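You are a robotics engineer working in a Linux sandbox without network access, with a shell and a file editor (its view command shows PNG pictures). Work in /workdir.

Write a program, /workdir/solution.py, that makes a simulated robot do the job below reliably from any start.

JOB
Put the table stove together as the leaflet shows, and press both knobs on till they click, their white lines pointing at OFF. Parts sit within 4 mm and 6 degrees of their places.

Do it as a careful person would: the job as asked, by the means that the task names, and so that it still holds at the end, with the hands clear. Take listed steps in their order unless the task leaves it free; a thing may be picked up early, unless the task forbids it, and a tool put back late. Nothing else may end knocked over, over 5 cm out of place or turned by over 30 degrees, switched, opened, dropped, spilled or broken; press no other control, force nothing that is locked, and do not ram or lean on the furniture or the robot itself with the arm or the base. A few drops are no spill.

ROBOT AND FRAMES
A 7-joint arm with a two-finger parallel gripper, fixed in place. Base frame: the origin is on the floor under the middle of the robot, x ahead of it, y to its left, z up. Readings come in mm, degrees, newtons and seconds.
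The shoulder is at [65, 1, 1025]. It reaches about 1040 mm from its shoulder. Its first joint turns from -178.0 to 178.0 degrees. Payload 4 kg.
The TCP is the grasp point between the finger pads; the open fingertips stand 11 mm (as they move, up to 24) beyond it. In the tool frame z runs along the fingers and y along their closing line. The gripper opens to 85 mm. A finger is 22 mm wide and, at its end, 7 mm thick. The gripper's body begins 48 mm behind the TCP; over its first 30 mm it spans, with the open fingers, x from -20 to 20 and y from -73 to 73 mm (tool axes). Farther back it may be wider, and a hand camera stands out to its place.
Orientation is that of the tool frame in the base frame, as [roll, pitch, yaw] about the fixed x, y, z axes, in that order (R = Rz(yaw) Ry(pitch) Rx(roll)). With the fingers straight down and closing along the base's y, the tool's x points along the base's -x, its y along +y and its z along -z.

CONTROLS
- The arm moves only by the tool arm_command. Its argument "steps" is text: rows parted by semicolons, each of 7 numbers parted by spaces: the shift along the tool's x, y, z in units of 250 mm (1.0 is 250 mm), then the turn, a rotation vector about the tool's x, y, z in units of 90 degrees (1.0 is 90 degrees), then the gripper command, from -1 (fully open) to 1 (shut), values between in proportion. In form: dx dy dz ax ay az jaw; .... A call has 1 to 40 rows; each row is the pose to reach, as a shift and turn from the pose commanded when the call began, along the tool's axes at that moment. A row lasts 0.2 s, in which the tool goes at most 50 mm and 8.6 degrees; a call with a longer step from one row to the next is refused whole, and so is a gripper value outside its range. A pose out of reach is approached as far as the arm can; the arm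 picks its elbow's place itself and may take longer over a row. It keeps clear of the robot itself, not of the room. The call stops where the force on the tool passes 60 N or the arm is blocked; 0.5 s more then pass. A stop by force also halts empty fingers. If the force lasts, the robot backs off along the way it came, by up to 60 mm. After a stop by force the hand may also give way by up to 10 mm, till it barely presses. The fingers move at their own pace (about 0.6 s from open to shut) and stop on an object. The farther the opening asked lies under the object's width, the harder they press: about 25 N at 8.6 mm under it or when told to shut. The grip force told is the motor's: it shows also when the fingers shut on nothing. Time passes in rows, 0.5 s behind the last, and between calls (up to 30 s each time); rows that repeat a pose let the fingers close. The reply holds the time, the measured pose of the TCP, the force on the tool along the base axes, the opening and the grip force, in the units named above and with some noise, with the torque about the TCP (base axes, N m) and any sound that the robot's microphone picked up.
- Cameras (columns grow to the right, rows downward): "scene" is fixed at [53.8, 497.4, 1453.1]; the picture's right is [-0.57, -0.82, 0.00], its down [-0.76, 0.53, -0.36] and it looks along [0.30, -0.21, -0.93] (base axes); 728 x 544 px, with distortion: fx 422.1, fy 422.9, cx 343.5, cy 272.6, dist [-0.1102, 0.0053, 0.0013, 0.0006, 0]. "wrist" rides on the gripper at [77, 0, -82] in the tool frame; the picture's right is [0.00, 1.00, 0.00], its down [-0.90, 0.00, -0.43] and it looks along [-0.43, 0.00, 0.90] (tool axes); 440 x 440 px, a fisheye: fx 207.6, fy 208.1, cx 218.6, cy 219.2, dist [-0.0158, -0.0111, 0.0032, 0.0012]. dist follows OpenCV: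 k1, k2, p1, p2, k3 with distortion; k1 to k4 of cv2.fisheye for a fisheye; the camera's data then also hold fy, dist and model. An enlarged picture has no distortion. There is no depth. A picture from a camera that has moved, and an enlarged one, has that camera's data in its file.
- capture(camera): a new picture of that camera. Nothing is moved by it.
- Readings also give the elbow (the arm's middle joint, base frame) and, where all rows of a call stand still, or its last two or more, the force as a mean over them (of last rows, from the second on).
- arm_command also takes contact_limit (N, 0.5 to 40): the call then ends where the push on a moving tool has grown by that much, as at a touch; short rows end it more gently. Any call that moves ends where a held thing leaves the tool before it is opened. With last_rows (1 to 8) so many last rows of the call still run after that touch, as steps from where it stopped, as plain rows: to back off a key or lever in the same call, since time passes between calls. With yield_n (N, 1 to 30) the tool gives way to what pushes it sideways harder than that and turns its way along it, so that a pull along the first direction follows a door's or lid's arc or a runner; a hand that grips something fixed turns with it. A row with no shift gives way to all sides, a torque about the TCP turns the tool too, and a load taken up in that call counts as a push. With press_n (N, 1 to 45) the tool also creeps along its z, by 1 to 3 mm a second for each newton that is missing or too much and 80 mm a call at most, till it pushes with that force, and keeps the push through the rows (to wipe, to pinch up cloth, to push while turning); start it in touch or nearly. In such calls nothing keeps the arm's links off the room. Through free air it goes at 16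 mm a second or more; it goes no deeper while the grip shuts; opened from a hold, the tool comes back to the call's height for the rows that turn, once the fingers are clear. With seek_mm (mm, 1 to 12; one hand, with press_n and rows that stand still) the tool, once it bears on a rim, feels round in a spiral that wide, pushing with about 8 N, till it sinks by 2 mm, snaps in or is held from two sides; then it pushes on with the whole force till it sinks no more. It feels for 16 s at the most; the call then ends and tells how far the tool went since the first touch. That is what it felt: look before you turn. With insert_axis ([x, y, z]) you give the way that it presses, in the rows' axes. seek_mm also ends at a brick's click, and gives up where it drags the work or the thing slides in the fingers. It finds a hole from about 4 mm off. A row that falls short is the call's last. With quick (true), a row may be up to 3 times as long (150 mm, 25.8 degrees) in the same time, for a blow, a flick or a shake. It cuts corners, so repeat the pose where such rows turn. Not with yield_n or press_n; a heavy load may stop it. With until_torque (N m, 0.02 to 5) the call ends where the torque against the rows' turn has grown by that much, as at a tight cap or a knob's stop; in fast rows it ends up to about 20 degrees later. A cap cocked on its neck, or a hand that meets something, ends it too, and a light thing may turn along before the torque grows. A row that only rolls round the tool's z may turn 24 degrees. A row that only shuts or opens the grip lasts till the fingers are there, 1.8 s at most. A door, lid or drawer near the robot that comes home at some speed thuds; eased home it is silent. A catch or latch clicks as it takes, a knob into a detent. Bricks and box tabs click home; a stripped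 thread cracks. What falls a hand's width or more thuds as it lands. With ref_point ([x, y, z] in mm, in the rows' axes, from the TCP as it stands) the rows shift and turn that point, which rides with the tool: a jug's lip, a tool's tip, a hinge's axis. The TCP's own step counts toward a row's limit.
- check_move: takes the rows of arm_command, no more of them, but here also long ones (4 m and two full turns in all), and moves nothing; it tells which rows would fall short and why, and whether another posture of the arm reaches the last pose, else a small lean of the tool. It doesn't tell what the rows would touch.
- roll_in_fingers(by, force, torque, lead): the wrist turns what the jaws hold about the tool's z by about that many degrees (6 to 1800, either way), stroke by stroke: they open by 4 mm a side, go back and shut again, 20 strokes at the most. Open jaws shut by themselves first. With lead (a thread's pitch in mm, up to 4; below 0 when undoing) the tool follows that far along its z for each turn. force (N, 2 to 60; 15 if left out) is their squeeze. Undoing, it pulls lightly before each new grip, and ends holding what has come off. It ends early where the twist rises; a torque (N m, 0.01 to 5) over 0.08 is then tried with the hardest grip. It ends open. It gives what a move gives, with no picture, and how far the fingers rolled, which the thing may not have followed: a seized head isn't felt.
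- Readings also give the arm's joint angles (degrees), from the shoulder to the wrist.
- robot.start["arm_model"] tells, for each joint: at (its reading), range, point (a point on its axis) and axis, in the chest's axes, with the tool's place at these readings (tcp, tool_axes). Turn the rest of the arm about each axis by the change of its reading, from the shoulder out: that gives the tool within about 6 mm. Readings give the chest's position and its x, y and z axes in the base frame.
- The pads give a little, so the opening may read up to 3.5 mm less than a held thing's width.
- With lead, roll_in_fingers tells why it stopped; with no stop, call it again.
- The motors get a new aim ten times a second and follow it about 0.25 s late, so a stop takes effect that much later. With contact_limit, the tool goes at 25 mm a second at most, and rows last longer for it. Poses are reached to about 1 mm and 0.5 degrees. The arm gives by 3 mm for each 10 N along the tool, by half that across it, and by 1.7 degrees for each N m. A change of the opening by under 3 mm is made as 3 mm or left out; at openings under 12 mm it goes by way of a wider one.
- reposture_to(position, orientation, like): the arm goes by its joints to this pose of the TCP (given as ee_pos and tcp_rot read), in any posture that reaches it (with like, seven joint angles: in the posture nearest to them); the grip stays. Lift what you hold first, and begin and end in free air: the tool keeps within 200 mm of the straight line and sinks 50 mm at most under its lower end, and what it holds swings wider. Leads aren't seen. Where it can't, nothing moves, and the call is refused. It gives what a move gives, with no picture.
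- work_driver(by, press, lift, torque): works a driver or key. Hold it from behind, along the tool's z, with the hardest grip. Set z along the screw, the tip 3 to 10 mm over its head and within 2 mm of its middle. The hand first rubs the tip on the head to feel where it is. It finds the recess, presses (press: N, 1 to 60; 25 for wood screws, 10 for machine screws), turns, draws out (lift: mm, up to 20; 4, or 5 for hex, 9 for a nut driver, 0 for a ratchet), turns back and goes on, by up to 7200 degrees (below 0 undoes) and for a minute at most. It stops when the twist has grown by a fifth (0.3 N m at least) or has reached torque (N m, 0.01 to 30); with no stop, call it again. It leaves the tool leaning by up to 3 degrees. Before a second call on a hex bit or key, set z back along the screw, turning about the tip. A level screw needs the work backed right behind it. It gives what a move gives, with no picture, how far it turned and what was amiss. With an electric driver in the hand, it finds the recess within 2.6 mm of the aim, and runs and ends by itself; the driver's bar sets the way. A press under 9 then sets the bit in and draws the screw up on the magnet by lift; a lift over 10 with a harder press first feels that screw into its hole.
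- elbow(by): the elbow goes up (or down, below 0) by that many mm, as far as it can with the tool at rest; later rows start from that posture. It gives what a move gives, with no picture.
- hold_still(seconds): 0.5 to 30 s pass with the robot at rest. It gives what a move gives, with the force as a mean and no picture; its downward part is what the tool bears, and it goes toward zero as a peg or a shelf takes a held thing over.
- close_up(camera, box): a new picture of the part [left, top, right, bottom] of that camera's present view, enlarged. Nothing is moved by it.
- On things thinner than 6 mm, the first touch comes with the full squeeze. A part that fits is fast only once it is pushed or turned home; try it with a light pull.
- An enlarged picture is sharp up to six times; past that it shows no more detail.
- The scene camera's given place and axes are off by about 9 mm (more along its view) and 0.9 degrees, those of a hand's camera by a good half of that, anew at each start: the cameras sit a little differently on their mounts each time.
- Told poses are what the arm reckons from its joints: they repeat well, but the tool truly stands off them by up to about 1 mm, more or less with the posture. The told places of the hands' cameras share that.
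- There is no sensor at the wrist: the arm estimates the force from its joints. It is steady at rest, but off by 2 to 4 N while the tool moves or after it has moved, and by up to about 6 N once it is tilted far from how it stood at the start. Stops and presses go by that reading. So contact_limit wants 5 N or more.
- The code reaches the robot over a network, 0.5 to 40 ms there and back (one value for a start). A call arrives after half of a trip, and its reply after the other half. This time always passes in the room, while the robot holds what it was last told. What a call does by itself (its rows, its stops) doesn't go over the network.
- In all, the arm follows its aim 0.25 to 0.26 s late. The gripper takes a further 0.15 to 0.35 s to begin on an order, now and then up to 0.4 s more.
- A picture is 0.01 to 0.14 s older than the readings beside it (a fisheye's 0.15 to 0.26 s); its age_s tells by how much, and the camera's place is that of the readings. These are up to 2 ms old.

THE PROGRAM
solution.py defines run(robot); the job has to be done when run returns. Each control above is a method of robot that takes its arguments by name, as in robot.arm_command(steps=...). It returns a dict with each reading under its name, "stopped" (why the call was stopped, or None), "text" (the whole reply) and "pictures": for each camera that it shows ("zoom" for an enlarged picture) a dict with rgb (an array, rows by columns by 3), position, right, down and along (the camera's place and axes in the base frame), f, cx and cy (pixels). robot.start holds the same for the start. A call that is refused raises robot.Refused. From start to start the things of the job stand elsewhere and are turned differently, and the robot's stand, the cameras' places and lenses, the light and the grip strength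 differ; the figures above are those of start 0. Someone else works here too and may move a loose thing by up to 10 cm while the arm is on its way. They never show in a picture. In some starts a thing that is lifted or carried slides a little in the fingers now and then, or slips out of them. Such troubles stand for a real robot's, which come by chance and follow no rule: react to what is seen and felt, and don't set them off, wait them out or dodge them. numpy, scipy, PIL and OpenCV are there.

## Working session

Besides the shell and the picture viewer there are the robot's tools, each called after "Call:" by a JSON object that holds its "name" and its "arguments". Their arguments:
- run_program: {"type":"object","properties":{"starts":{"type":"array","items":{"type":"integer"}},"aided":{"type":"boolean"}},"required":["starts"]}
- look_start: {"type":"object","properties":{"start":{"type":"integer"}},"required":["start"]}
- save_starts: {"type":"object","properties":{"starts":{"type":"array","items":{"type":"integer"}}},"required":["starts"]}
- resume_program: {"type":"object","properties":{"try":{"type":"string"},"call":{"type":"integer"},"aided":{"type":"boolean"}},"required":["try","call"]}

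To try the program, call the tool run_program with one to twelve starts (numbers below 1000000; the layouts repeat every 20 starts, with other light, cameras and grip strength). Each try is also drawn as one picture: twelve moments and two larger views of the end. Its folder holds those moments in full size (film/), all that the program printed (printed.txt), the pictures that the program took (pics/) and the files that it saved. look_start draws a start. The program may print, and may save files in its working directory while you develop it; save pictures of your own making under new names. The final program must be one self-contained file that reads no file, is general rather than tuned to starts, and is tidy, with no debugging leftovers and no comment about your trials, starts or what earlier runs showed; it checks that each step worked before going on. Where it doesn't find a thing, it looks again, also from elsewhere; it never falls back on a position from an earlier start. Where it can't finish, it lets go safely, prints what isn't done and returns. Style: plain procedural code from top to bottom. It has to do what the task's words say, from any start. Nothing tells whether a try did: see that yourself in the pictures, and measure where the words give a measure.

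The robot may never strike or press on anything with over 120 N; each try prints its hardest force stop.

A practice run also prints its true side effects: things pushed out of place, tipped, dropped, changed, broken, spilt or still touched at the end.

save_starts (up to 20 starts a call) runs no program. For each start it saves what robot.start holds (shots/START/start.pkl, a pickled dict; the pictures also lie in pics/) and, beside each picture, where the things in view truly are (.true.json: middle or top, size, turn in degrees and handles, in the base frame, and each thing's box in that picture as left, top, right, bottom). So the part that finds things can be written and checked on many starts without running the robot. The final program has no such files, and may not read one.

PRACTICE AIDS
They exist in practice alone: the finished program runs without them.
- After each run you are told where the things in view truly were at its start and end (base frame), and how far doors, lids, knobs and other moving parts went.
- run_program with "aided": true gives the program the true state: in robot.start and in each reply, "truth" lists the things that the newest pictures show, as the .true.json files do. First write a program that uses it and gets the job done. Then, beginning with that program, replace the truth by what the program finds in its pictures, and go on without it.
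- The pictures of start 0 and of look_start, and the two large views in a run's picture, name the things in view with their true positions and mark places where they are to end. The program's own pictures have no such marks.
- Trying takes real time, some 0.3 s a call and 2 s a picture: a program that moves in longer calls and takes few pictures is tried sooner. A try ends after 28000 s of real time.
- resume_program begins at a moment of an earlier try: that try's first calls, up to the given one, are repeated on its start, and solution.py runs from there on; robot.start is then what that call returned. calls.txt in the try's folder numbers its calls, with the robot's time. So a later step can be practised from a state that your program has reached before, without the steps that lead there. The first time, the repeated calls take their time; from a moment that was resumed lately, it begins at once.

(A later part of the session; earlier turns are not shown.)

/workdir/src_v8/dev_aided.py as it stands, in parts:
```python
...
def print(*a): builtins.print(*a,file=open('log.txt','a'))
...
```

View /workdir/runs/041_start181/film.png

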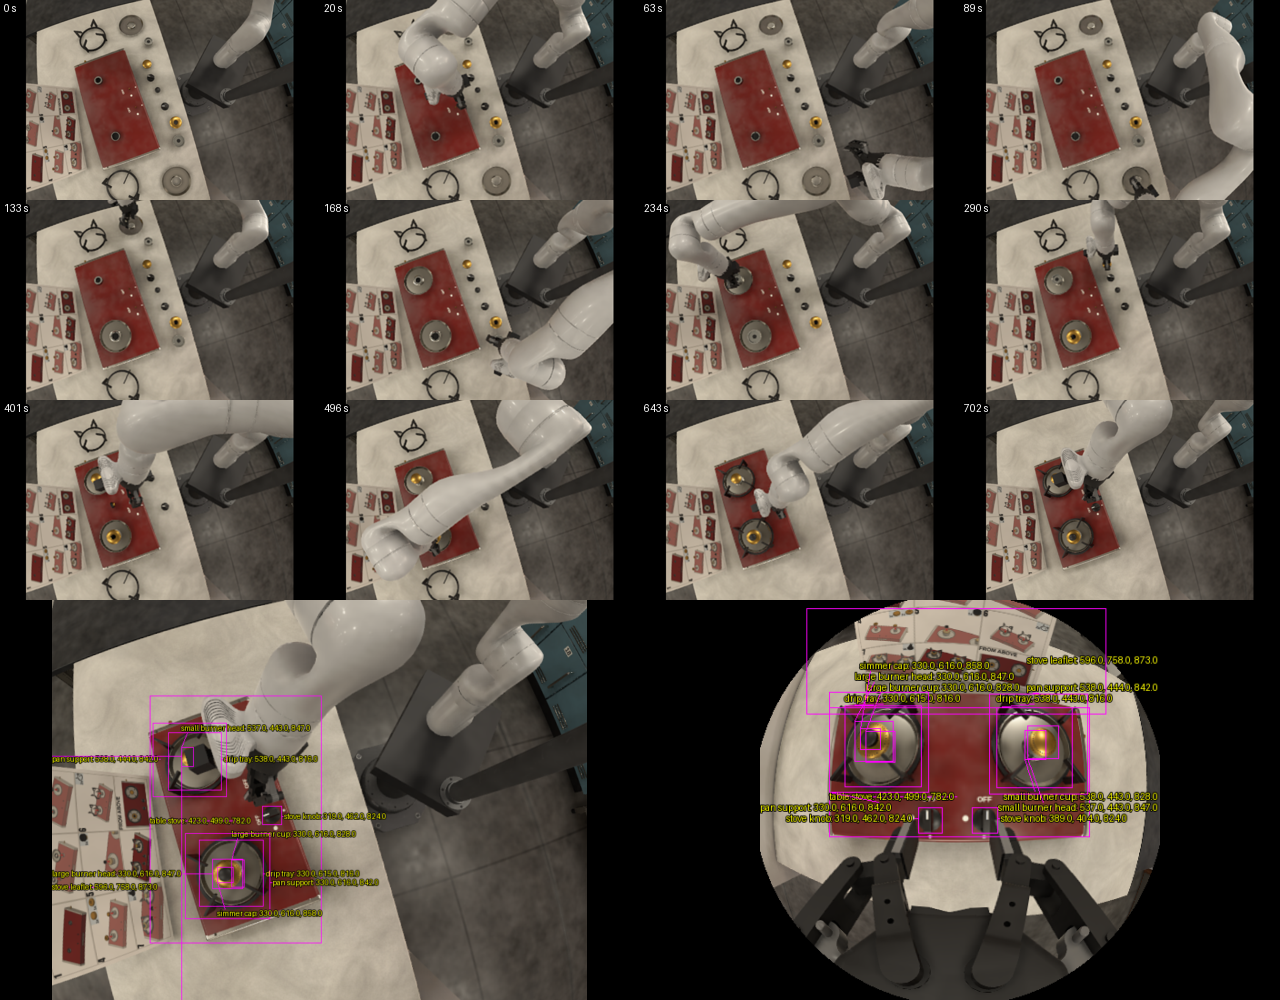

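```bash
cd /workdir; head -c 1500 runs/041_start181/calls.txt; echo; echo ------; for d in runs/039_* runs/041_*; do echo "$d calls=$(wc -l < $d/calls.txt) pics=$(ls $d/pics/*.png | wc -l) left=$(grep -ciE 'left the|leaves|slip|thud|lost' $d/calls.txt) last=$(tail -1 $d/calls.txt | cut -c1-60)"; done; ls runs/041_start181/film; ls runs/041_start181/pics | head -20
```

```text
1 0.0 s capture
2 8.7 s reposture_to
3 9.7 s hold_still
4 9.7 s capture
5 9.8 s close_up
6 9.8 s close_up
7 11.2 s arm_command
8 12.2 s hold_still
9 12.2 s close_up
10 12.3 s close_up
11 12.3 s close_up
12 14.1 s arm_command
13 15.1 s hold_still
14 15.1 s close_up
15 15.1 s close_up
16 15.2 s close_up
17 18.0 s arm_command
18 18.7 s arm_command
19 19.7 s hold_still
20 19.7 s close_up
21 19.8 s capture
22 19.8 s capture
23 20.6 s arm_command
24 24.1 s arm_command
25 25.0 s arm_command
26 26.0 s hold_still
27 26.0 s close_up
28 26.0 s close_up
29 26.0 s close_up
30 26.8 s arm_command
31 31.3 s arm_command
32 32.8 s arm_command
33 33.5 s arm_command
34 34.5 s hold_still
35 34.5 s close_up
36 34.5 s close_up
37 34.6 s close_up
38 35.5 s arm_command
39 40.1 s reposture_to
40 44.6 s arm_command
41 45.9 s arm_command
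42 46.6 s arm_command
43 47.6 s hold_still
44 47.6 s close_up
45 47.7 s close_up
46 47.7 s close_up
47 48.6 s arm_command
48 56.6 s reposture_to
49 59.1 s arm_command
50 60.1 s hold_still
51 60.1 s capture
52 63.0 s arm_command
53 64.0 s hold_still
54 64.0 s capture
55 67.8 s arm_command
56 68.8 s hold_still
57 68.8 s capture
58 73.1 s arm_command
59 74.1 s hold_still
60 74.1 s capture
61 77.2 s arm_command
62 78.2 s hold_still
63 78.2 s capture
64 84.1 s arm_command
65 86.1 s arm_command
66 87.1 s hold_still
67 87.1 s capture
68 87.8 s close_up
69 89.2 s arm_command
70 90.5 s arm_command
71 91.5 s hold_still
72 91.5 s close_up
73 92.2 s arm_command
74 92.9 s arm_comman
------
runs/039_start160 calls=472 pics=117 left=0 last=472 557.7 s hold_still
runs/039_start161 calls=538 pics=258 left=0 last=538 611.6 s hold_still
runs/039_start162 calls=471 pics=113 left=0 last=471 539.6 s hold_still
runs/039_start163 calls=481 pics=113 left=0 last=481 544.0 s hold_still
runs/039_start164 calls=447 pics=106 left=0 last=447 520.0 s hold_still
runs/039_start165 calls=451 pics=105 left=0 last=451 534.9 s hold_still
runs/039_start166 calls=617 pics=151 left=0 last=617 700.3 s hold_still
runs/039_start167 calls=472 pics=112 left=0 last=472 559.8 s hold_still
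runs/039_start168 calls=475 pics=111 left=0 last=475 542.5 s hold_still
runs/039_start169 calls=449 pics=106 left=0 last=449 519.3 s hold_still
runs/039_start170 calls=472 pics=112 left=0 last=472 563.8 s hold_still
runs/039_start171 calls=471 pics=113 left=0 last=471 545.3 s hold_still
runs/041_start172 calls=456 pics=106 left=0 last=456 519.4 s hold_still
runs/041_start173 calls=485 pics=119 left=0 last=485 545.7 s hold_still
runs/041_start174 calls=471 pics=113 left=0 last=471 578.9 s hold_still
runs/041_start175 calls=444 pics=106 left=0 last=444 497.2 s hold_still
runs/041_start176 calls=470 pics=112 left=0 last=470 542.3 s hold_still
runs/041_start177 calls=443 pics=106 left=0 last=443 502.3 s hold_still
runs/041_start178 calls=461 pics=113 left=0 last=461 526.7 s hold_still
runs/041_start179 calls=466 pics=111 left=0 last=466 535.9 s hold_still
runs/041_start180 calls=453 pics=106 left=0 last=453 526.3 s hold_still
runs/041_start181 calls=608 pics=151 left=0 last=608 702.3 s hold_still
00_0s.png
01_20s.png
02_63s.png
03_89s.png
04_133s.png
05_168s.png
06_234s.png
07_290s.png
08_401s.png
09_496s.png
10_643s.png
11_702s.png
000_scene.json
000_scene.png
000_wrist.json
000_wrist.png
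001_scene.json
001_scene.png
005_wrist.json
005_wrist.png
006_zoom.json
006_zoom.png
007_zoom.json
007_zoom.png
010_zoom.json
010_zoom.png
011_zoom.json
011_zoom.png
012_zoom.json
012_zoom.png
016_zoom.json
016_zoom.png
```

View /workdir/runs/039_start166/film.png

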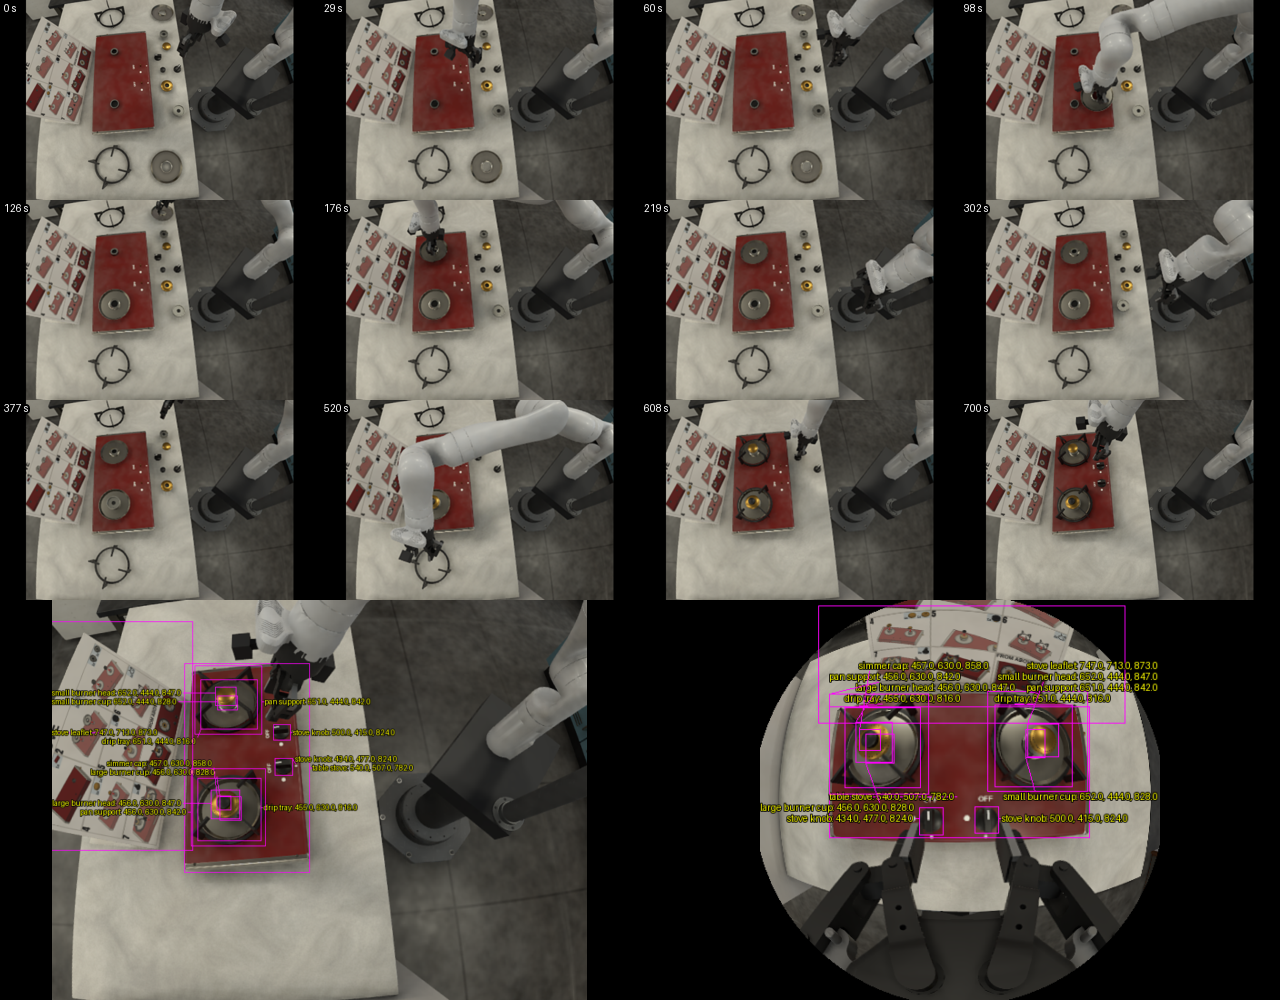

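```bash
cd /workdir; cat > /tmp/sheet.py <<'E'
import sys,glob,os,json,cv2,numpy as np
d,t0,t1,out=sys.argv[1],float(sys.argv[2]),float(sys.argv[3]),sys.argv[4]
T={int(l.split()[0]):float(l.split()[1]) for l in open(d+'/calls.txt') if l[0].isdigit()}
ims=[]
for f in sorted(glob.glob(d+'/pics/*.png')):
    n=int(os.path.basename(f).split('_')[0])
    t=T.get(n,T.get(n-1,0))
    if t0<=t<=t1:
        im=cv2.resize(cv2.imread(f),(220,220))
        cv2.putText(im,'%d %.0fs'%(n,t),(3,14),0,0.5,(0,255,255),1)
        ims.append(im)
print(len(ims))
while len(ims)%7: ims.append(np.zeros((220,220,3),np.uint8))
cv2.imwrite(out,np.vstack([np.hstack(ims[i:i+7]) for i in range(0,len(ims),7)]))
E
python3 /tmp/sheet.py runs/039_start166 180 370 /tmp/s166.png; python3 /tmp/sheet.py runs/041_start181 310 505 /tmp/s181.png
```

```text
42
43
```

View /tmp/s166.png

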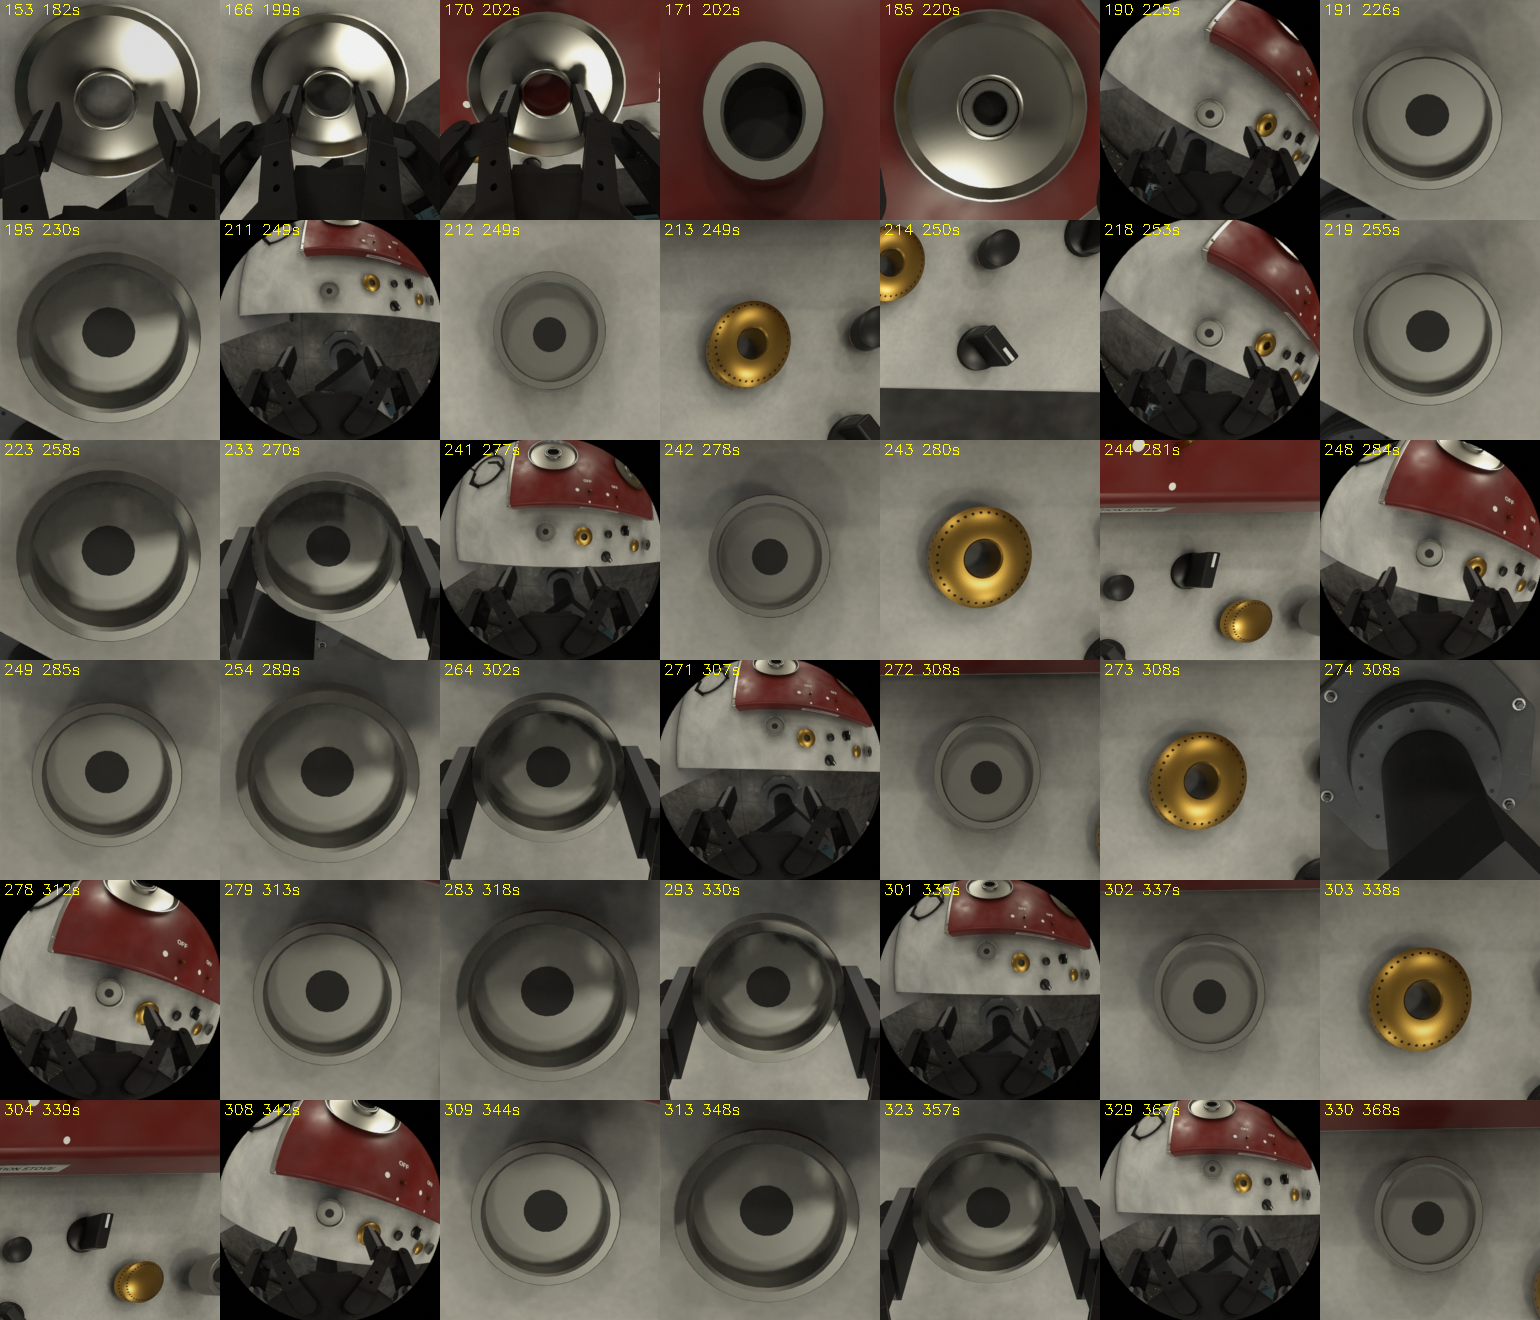

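View /tmp/s181.png

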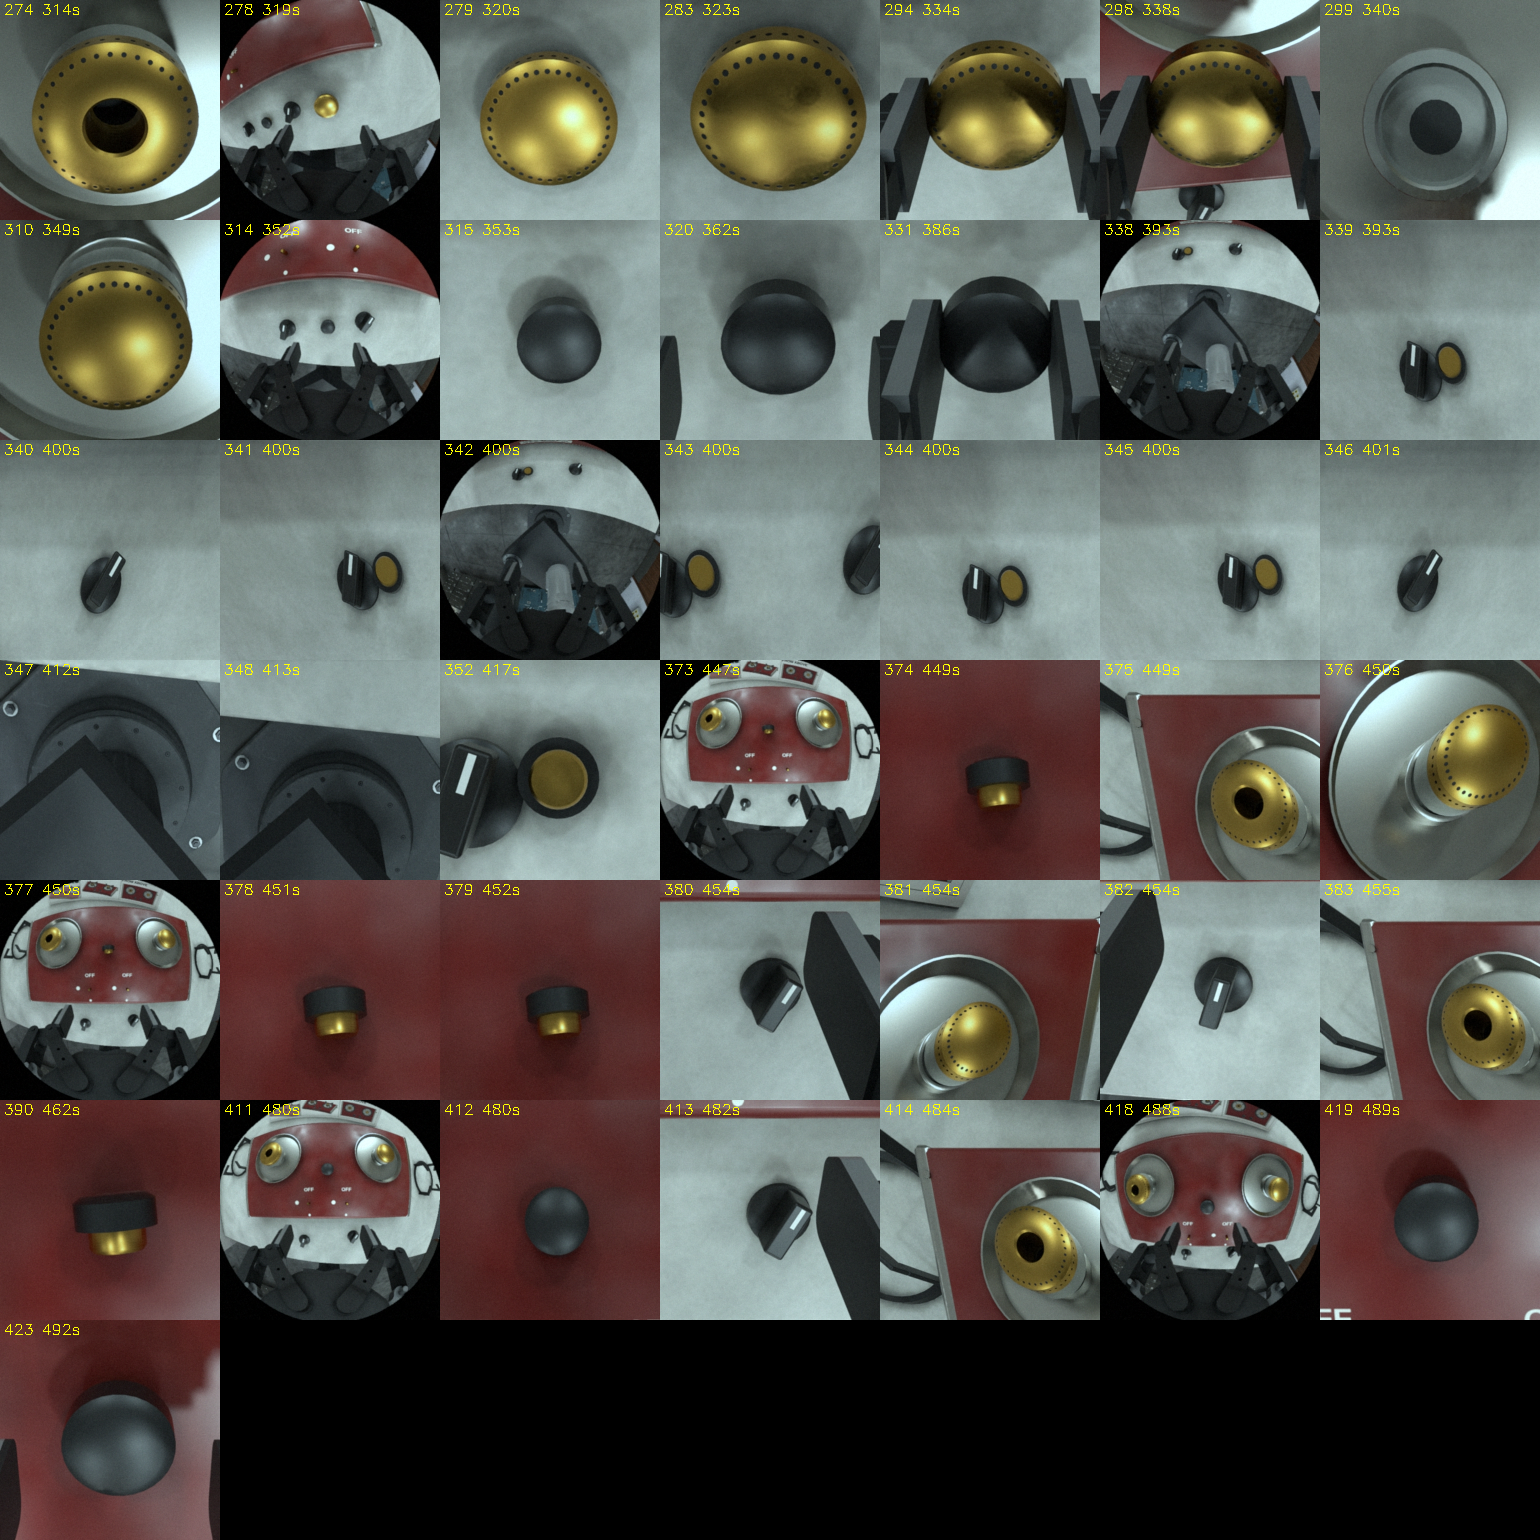

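```bash
cd /workdir; cat > /tmp/sheet2.py <<'E'
import sys,glob,os,cv2,numpy as np
rows=[]
for d in sys.argv[2:]:
    fs=sorted(glob.glob(d+'/pics/*_wrist.png'))
    fs=[f for f in fs if int(os.path.basename(f).split('_')[0])>64]
    ims=[]
    for f in fs[:17]:
        im=cv2.resize(cv2.imread(f),(115,115),interpolation=cv2.INTER_AREA)
        cv2.putText(im,d[-3:]+':'+os.path.basename(f)[:3],(2,10),0,0.35,(0,255,255),1)
        ims.append(im)
    while len(ims)<17: ims.append(np.zeros((115,115,3),np.uint8))
    rows.append(np.hstack(ims))
cv2.imwrite(sys.argv[1],np.vstack(rows))
E
for d in runs/039_* runs/041_*; do echo "$d wrist=$(ls $d/pics/*_wrist.png | wc -l) scene=$(ls $d/pics/*_scene.png | wc -l) zoom=$(ls $d/pics/*_zoom.png | wc -l)"; done
python3 /tmp/sheet2.py /tmp/a.png runs/041_*; python3 /tmp/sheet2.py /tmp/b.png $(ls -d runs/039_* | grep -v -e 161 -e 166); grep -n "^def " solution.py | sed -n '60,140p'
```

```text
runs/039_start160 wrist=27 scene=2 zoom=88
runs/039_start161 wrist=61 scene=2 zoom=195
runs/039_start162 wrist=22 scene=2 zoom=89
runs/039_start163 wrist=23 scene=2 zoom=88
runs/039_start164 wrist=20 scene=2 zoom=84
runs/039_start165 wrist=19 scene=2 zoom=84
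runs/039_start166 wrist=32 scene=2 zoom=117
runs/039_start167 wrist=22 scene=2 zoom=88
runs/039_start168 wrist=22 scene=2 zoom=87
runs/039_start169 wrist=20 scene=2 zoom=84
runs/039_start170 wrist=22 scene=2 zoom=88
runs/039_start171 wrist=23 scene=2 zoom=88
runs/041_start172 wrist=20 scene=2 zoom=84
runs/041_start173 wrist=24 scene=2 zoom=93
runs/041_start174 wrist=23 scene=2 zoom=88
runs/041_start175 wrist=20 scene=2 zoom=84
runs/041_start176 wrist=22 scene=2 zoom=88
runs/041_start177 wrist=20 scene=2 zoom=84
runs/041_start178 wrist=22 scene=2 zoom=89
runs/041_start179 wrist=22 scene=2 zoom=87
runs/041_start180 wrist=20 scene=2 zoom=84
runs/041_start181 wrist=30 scene=2 zoom=119
663:def face(robot, at, distance, heading, lean):
667:def measure(robot, kind, pose, reach, turns=None, free=True):
673:def on_stove(at, z=0.0, yaw=0.0):
679:def seat_of(kind, at):
683:def off_the_stove(p):
690:def over_stove(p):
694:def cramped(p):
698:def may_lie_at(p):
705:def set_stove(p, yaw):
711:def table_height():
715:def beside_stove(right, away, z):
720:def white_of(view):
726:def red_patch(view, z):
744:def see_stove(robot):
764:def find_stove(robot):
788:def check_stove(robot):
801:def calibrate(robot):
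835:def apart(a, b):
839:def in_sight(view, thing, reach):
846:def distinct(things):
855:def tiles(view, reach):
861:def candidates(view, reach, sought):
879:def look_around(robot, sought=None):
898:def look_down(robot, at, twist, sought=None):
903:def known(kind):
908:def seek_part(robot, kind, count, last):
925:def grounds(view):
931:def perches(view, kind, ground):
939:def find_leaning(robot, kind):
955:def lowest(kind, R):
960:def rests(kind, at, wedged=False):
969:def right_colour(view, kind, pose):
976:def fit_lying(views, kind, at):
991:def stands_at(view, at):
996:def find_fallen(robot, kind):
1021:def grip_lying(kind, pose, heading, lean):
1029:def plan_turn(kind, pose):
1052:def pinch(robot, kind, pose, p, axes):
1064:def leave(robot, kind, pose):
1073:def pull_clear(robot, kind, pose):
1083:def turn_up(robot, kind, pose):
1096:def stand_up(robot, kind, count):
1112:def posts(but=None):
1125:def hand_points(gap):
1134:def crowding(points, obstacles, bounds):
1147:def awkwardness(p, axes, points, obstacles, behind):
1155:def slant_of(axes):
1160:def grip_pose(kind, pose, heading, lean):
1171:def standoff(kind, heading):
1176:def plan_grip(thing, seat):
1217:def held_pose():
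1221:def set_held(pose):
1225:def hand_pose_for(pose):
1231:def holds(kind):
1236:def check_hold(robot, kind):
1247:def let_go(robot, kind):
1257:def approach(robot, thing, seat):
1284:def take(robot, thing, plan):
1318:def put_back(robot, kind):
1328:def carry(robot, kind, goal):
1340:def aim(robot, kind, at, seat, heading):
1359:def lower(robot, kind, seat):
1375:def feel_for_seat(robot):
1382:def press_home(robot):
1398:def set_in_place(robot, kind, at, seat, heading):
1416:def sits(kind, pose, seat):
1424:def inspect(robot, kind, seat):
1444:def fit_part(robot, kind, at, count):
1480:def begin(robot):
1503:def assemble(robot):
1517:def run(robot):
```

View /tmp/a.png

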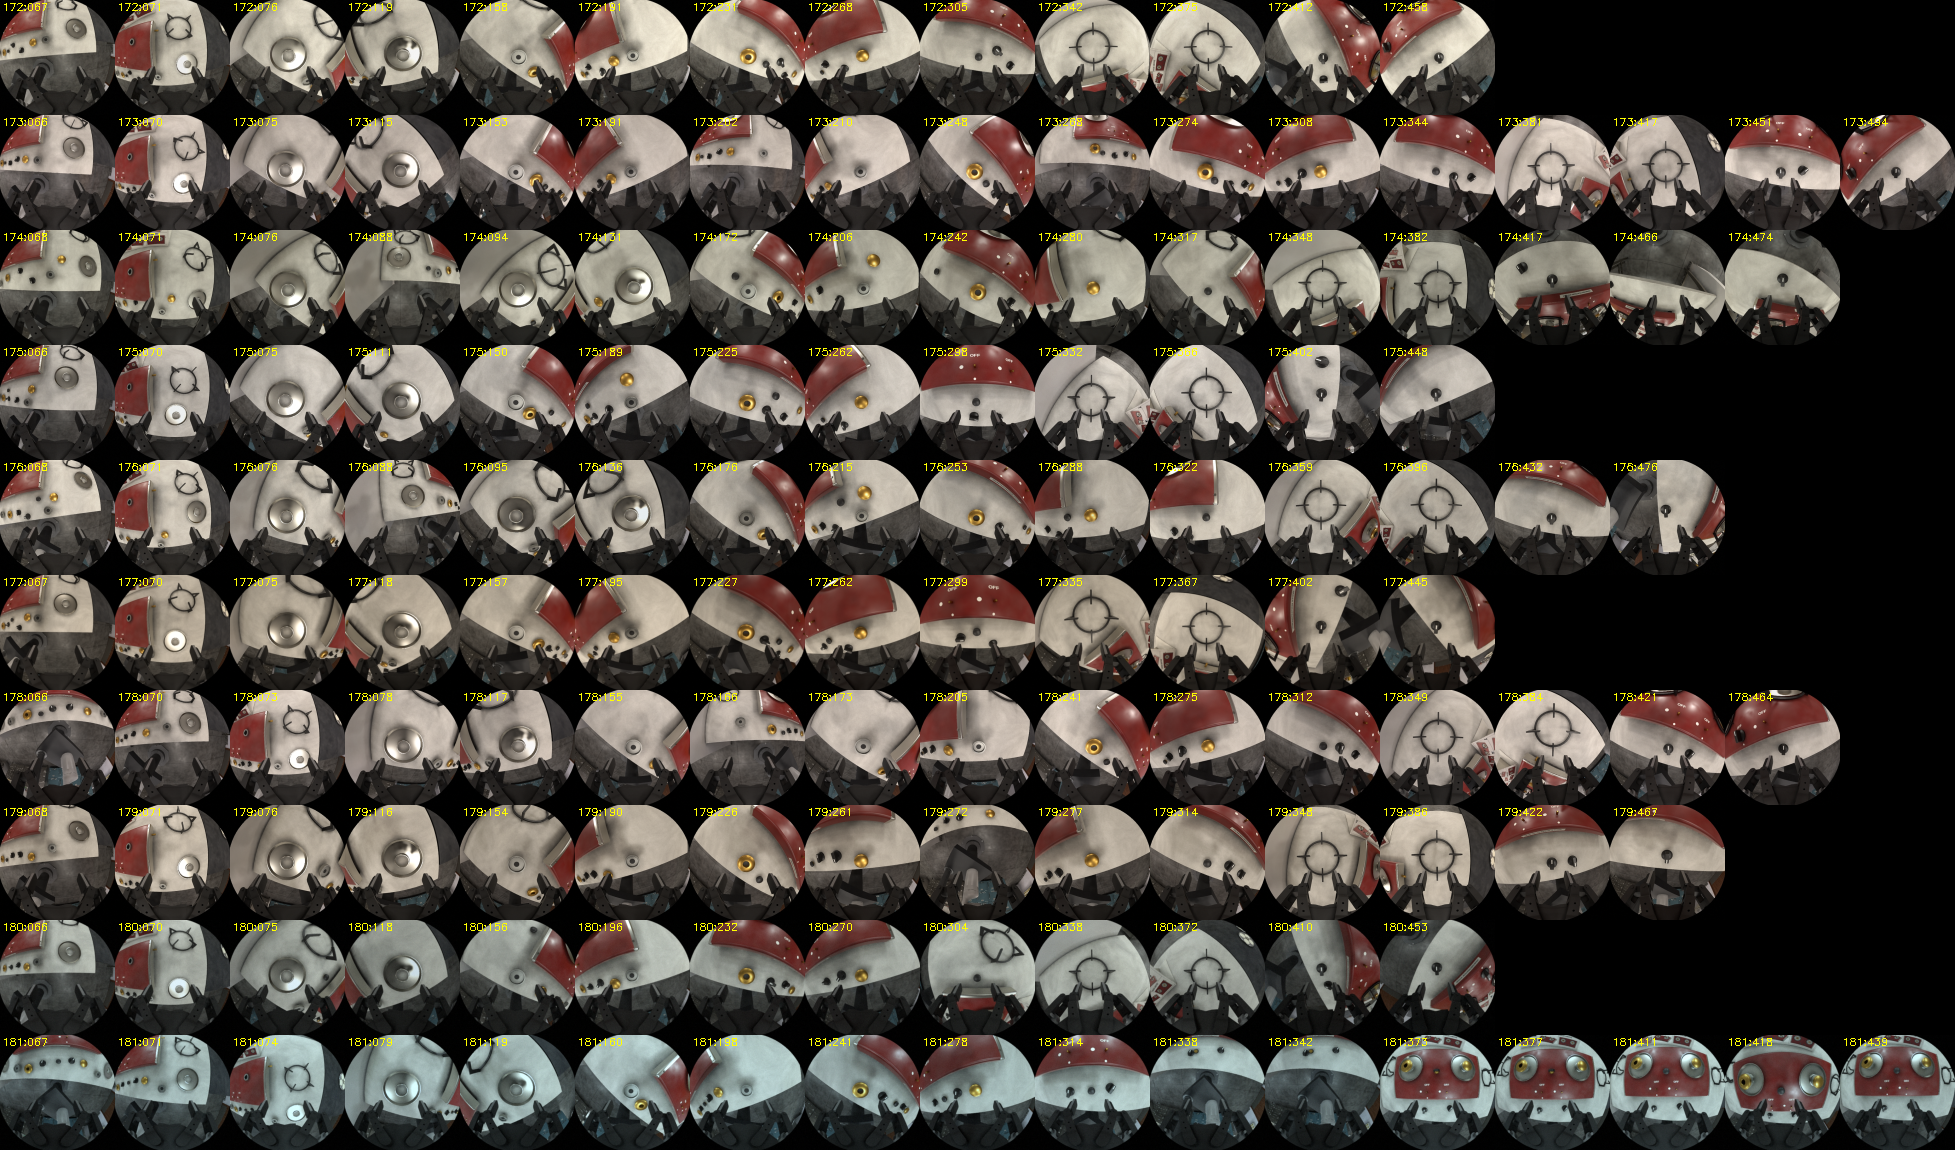

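View /tmp/b.png

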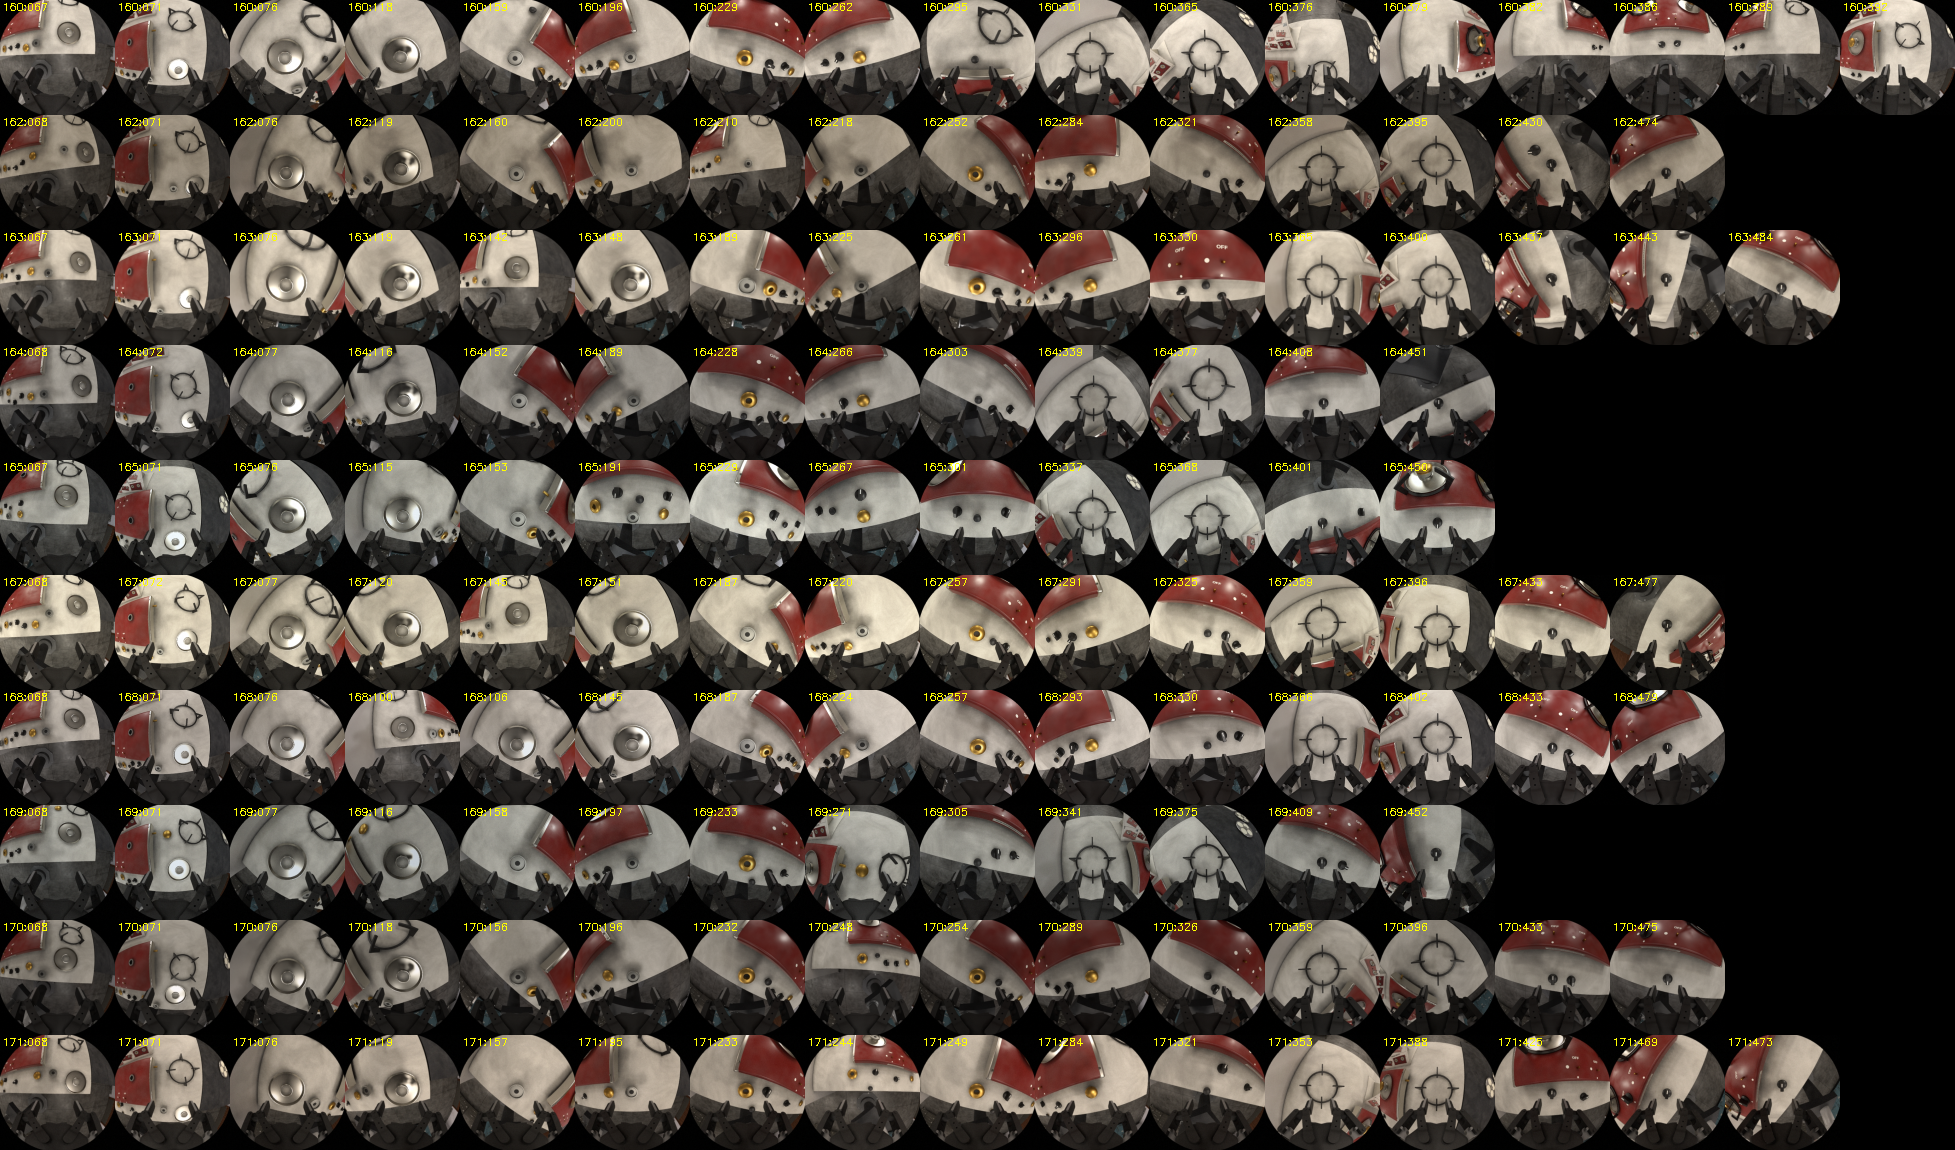

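```bash
cd /workdir; sed -n '1231,1340p;1444,1479p' solution.py; sed -n '190,300p' runs/039_start166/calls.txt | awk '{printf "%s:%s:%s ", $1,$2,substr($4,1,5)} END{print ""}'
```

```text
def holds(kind):
    """Whether the opening of the fingers fits the part."""
    return GRIPS[kind][0] - min(4, GRIPS[kind][0] / 2) < state["gap"] < GRIPS[kind][0] + 4


def check_hold(robot, kind):
    """See how the part lies in the fingers, where it may have slid or swung. False if it has gone or slid far."""
    rest(robot)
    if not holds(kind):
        return False
    pose, quality = fit_in_hand(look_at(robot, kind, held_pose(), 10), kind, held_pose())
    if quality > 0.5:
        set_held(pose)
    return quality > 0.5


def let_go(robot, kind):
    """Open the fingers, which is safe only with the part standing, and draw the hand up."""
    if not holds(kind):
        state["dropped"][kind] = state["p"]
    set_gap(robot, GRIPS[kind][0] + OPENING)
    move(robot, state["p"] + UP * 65, step=20)
    set_gap(robot, min(85, GRIPS[kind][0] + 40), wait=False)
    state["held"] = None


def approach(robot, thing, seat):
    """Bring the open fingers over a part and measure it. Returns the part, as it now lies, and the plan to grip it."""
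    kind, plan = thing["kind"], plan_grip(thing, seat)
    set_gap(robot, min(85, GRIPS[kind][0] + 40), wait=False)
    for measured_before in (False, True, True):
        p, axes = grip_pose(kind, thing["pose"], *plan[:2])
        if np.linalg.norm((p - state["p"])[:2]) < 25 and abs(wrap(heading_of(axes) - heading_of(state["R"]))) < 20:
            move(robot, p + UP * 75, axes)
            rest(robot)
        else:
            travel(robot, p + UP * 75, axes)
        look_around(robot)
        pose, quality = measure(robot, kind, thing["pose"], 12, free=kind != "knob")
        if quality < 0.58:
            state["loose"] = [other for other in state["loose"] if other["kind"] != kind or apart(other, thing)]
            break
        stayed = measured_before and np.linalg.norm(pose[0] - thing["pose"][0]) < 4
        thing = {"kind": kind, "pose": pose, "score": quality}
        state["loose"] = [other for other in state["loose"] if apart(other, thing)] + [thing]
        tried, plan = plan, plan_grip(thing, seat)
        if abs(wrap(plan[0] - tried[0])) < 16 and abs(plan[1] - tried[1]) < 7:
            return thing, plan
        if stayed:
            return thing, tried
    return None, None


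def take(robot, thing, plan):
    """Look once more from just above the part, grip it and lift it. True if it is in the hand."""
    kind, (heading, lean, _) = thing["kind"], plan
    width, tips = GRIPS[kind]
    above = slant_of(thing["pose"][1]) @ UP * (SIZES[kind][1] - tips + 9)
    p, axes = grip_pose(kind, thing["pose"], heading, lean)
    set_gap(robot, width + OPENING, wait=False)
    stopped = move(robot, p + above + UP * 20, axes, step=15) or move(robot, p + above, axes, step=10, contact_limit=10)
    rest(robot)
    pose, quality = measure(robot, kind, thing["pose"], 4, turns=(-2, 0, 2), free=kind != "knob")
    state["loose"] = [other for other in state["loose"] if other is not thing]
    if not stopped and quality > 0.55:
        if kind in ("support", "knob"):
            heading += wrap(yaw_of(pose[1]) - heading, 90)
        p, axes = grip_pose(kind, pose, heading, lean)
        settle(robot, p + above, axes)
        move(robot, p, axes, step=3, contact_limit=8)
        stopped = state["p"][2] > p[2] + 2.5
    if stopped:
        state["barred"].append(heading)
    if stopped or quality <= 0.55:
        move(robot, state["p"] + UP * 60, step=20)
        return False
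    settle(robot, p, axes, 0.6)
    set_gap(robot, 0)
    set_held((pose[0] - axes[:, 1] * ((pose[0] - state["p"]) @ axes[:, 1]), pose[1]))
    if holds(kind) and not move(robot, state["p"] + UP * 20, step=4, contact_limit=15) and check_hold(robot, kind):
        return True
    if holds(kind):
        state["barred"].append(heading)
    put_back(robot, kind)
    return False


def put_back(robot, kind):
    """Lower whatever the fingers still hold until it stands, and let go."""
    rest(robot)
    if holds(kind):
        move(robot, state["p"] - UP * (held_pose()[0][2] - table_height() + 2), step=3, contact_limit=7)
    let_go(robot, kind)


# ---------------------------------------------------------------- setting a part in its place

def carry(robot, kind, goal):
    """Carry the part, upright and just high enough, to above a pose. Returns why it stopped, or None."""
    p, R = held_pose()
    obstacles = posts()
    path = np.linspace(p[:2], goal[0][:2], 40)
    gaps = np.linalg.norm(path[:, None] - obstacles[:, :2], axis=2).min(0) - obstacles[:, 3] - SIZES[kind][0]
    aside, above = (120, 26) if kind == "support" else (25, 16)
    z = max(state["stove"][0][2] + 14, *obstacles[gaps < aside, 2], goal[0][2]) + above
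    return (move(robot, *hand_pose_for((np.array([*p[:2], z]), level(R))), step=20)
            or move(robot, *hand_pose_for((np.array([*goal[0][:2], z]), goal[1])), step=30))


def aim(robot, kind, at, seat, heading):
def fit_part(robot, kind, at, count):
    """Put one of the `count` loose parts of a kind in its place. True once it is seen to sit there."""
    last = misplaced = None
    state.update(clicked=False, barred=[])
    for _ in range(9):
        seat = seat_of(kind, at)
        choice = [misplaced] if misplaced else seek_part(robot, kind, count, last)
        if not choice:
            return False
        thing = min(choice, key=lambda thing: np.linalg.norm(thing["pose"][0] - seat[0]))
        last = thing["pose"][0]
        thing, plan = approach(robot, thing, seat)
        misplaced = None
        if thing is None:
            continue
        if take(robot, thing, plan):
            source = thing["pose"][0], level(held_pose()[1])
            if not set_in_place(robot, kind, at, seat, plan[2]) and holds(kind):
                carry(robot, kind, source)
                put_back(robot, kind)
                check_stove(robot)
            else:
                last = held_pose()[0]
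                let_go(robot, kind)
        elif state["barred"] and kind in SOLIDS and cramped(last):
            pull_clear(robot, kind, (last + UP * lowest(kind, thing["pose"][1]), thing["pose"][1]))
            state["barred"] = []
        if np.linalg.norm((last - seat[0])[:2]) < 60:
            seated, misplaced = inspect(robot, kind, seat)
            if not seated and check_stove(robot):
                seated, misplaced = inspect(robot, kind, seat_of(kind, at))
            if seated and (kind != "knob" or state["clicked"]):
                return True
    return False


190:225.0:close 191:226.5:arm_c 192:227.8:arm_c 193:228.8:hold_ 194:228.9:close 195:229.7:arm_c 196:230.5:arm_c 197:231.2:arm_c 198:233.3:arm_c 199:234.1:arm_c 200:235.8:arm_c 201:237.3:arm_c 202:238.3:hold_ 203:238.4:close 204:240.2:arm_c 205:241.6:arm_c 206:243.8:arm_c 207:245.1:arm_c 208:246.6:arm_c 209:247.6:hold_ 210:247.6:captu 211:248.8:close 212:248.8:close 213:248.9:close 214:250.3:arm_c 215:251.7:arm_c 216:252.7:hold_ 217:252.7:captu 218:253.2:close 219:255.2:arm_c 220:256.5:arm_c 221:257.5:hold_ 222:257.6:close 223:258.3:arm_c 224:259.0:arm_c 225:259.8:arm_c 226:262.1:arm_c 227:262.8:arm_c 228:263.6:arm_c 229:265.3:arm_c 230:266.8:arm_c 231:267.8:hold_ 232:267.9:close 233:269.6:arm_c 234:271.9:arm_c 235:273.3:arm_c 236:274.6:arm_c 237:275.6:hold_ 238:275.6:captu 239:276.7:close 240:276.8:close 241:276.8:close 242:278.4:arm_c 243:279.8:arm_c 244:280.8:hold_ 245:280.8:captu 246:281.2:close 247:282.6:arm_c 248:284.0:arm_c 249:285.0:hold_ 250:285.0:close 251:285.8:arm_c 252:286.5:arm_c 253:287.2:arm_c 254:289.4:arm_c 255:290.1:arm_c 256:291.8:arm_c 257:293.4:arm_c 258:294.4:hold_ 259:294.4:close 260:295.8:arm_c 261:297.9:arm_c 262:299.4:arm_c 263:300.7:arm_c 264:301.9:arm_c 265:303.0:hold_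 266:303.0:captu 267:304.1:close 268:304.1:close 269:304.2:close 270:305.7:arm_c 271:307.0:arm_c 272:308.0:hold_ 273:308.1:captu 274:308.5:close 275:309.9:arm_c 276:311.3:arm_c 277:312.3:hold_ 278:312.3:close 279:313.1:arm_c 280:313.8:arm_c 281:314.5:arm_c 282:316.9:arm_c 283:317.6:arm_c 284:319.3:arm_c 285:320.9:arm_c 286:321.9:hold_ 287:321.9:close 288:323.5:arm_c 289:325.8:arm_c 290:327.1:arm_c 291:328.4:arm_c 292:329.4:hold_ 293:329.5:captu 294:330.7:close 295:330.8:close 296:330.8:close 297:332.2:arm_c 298:333.6:arm_c 299:334.6:hold_ 300:334.6:captu 
```

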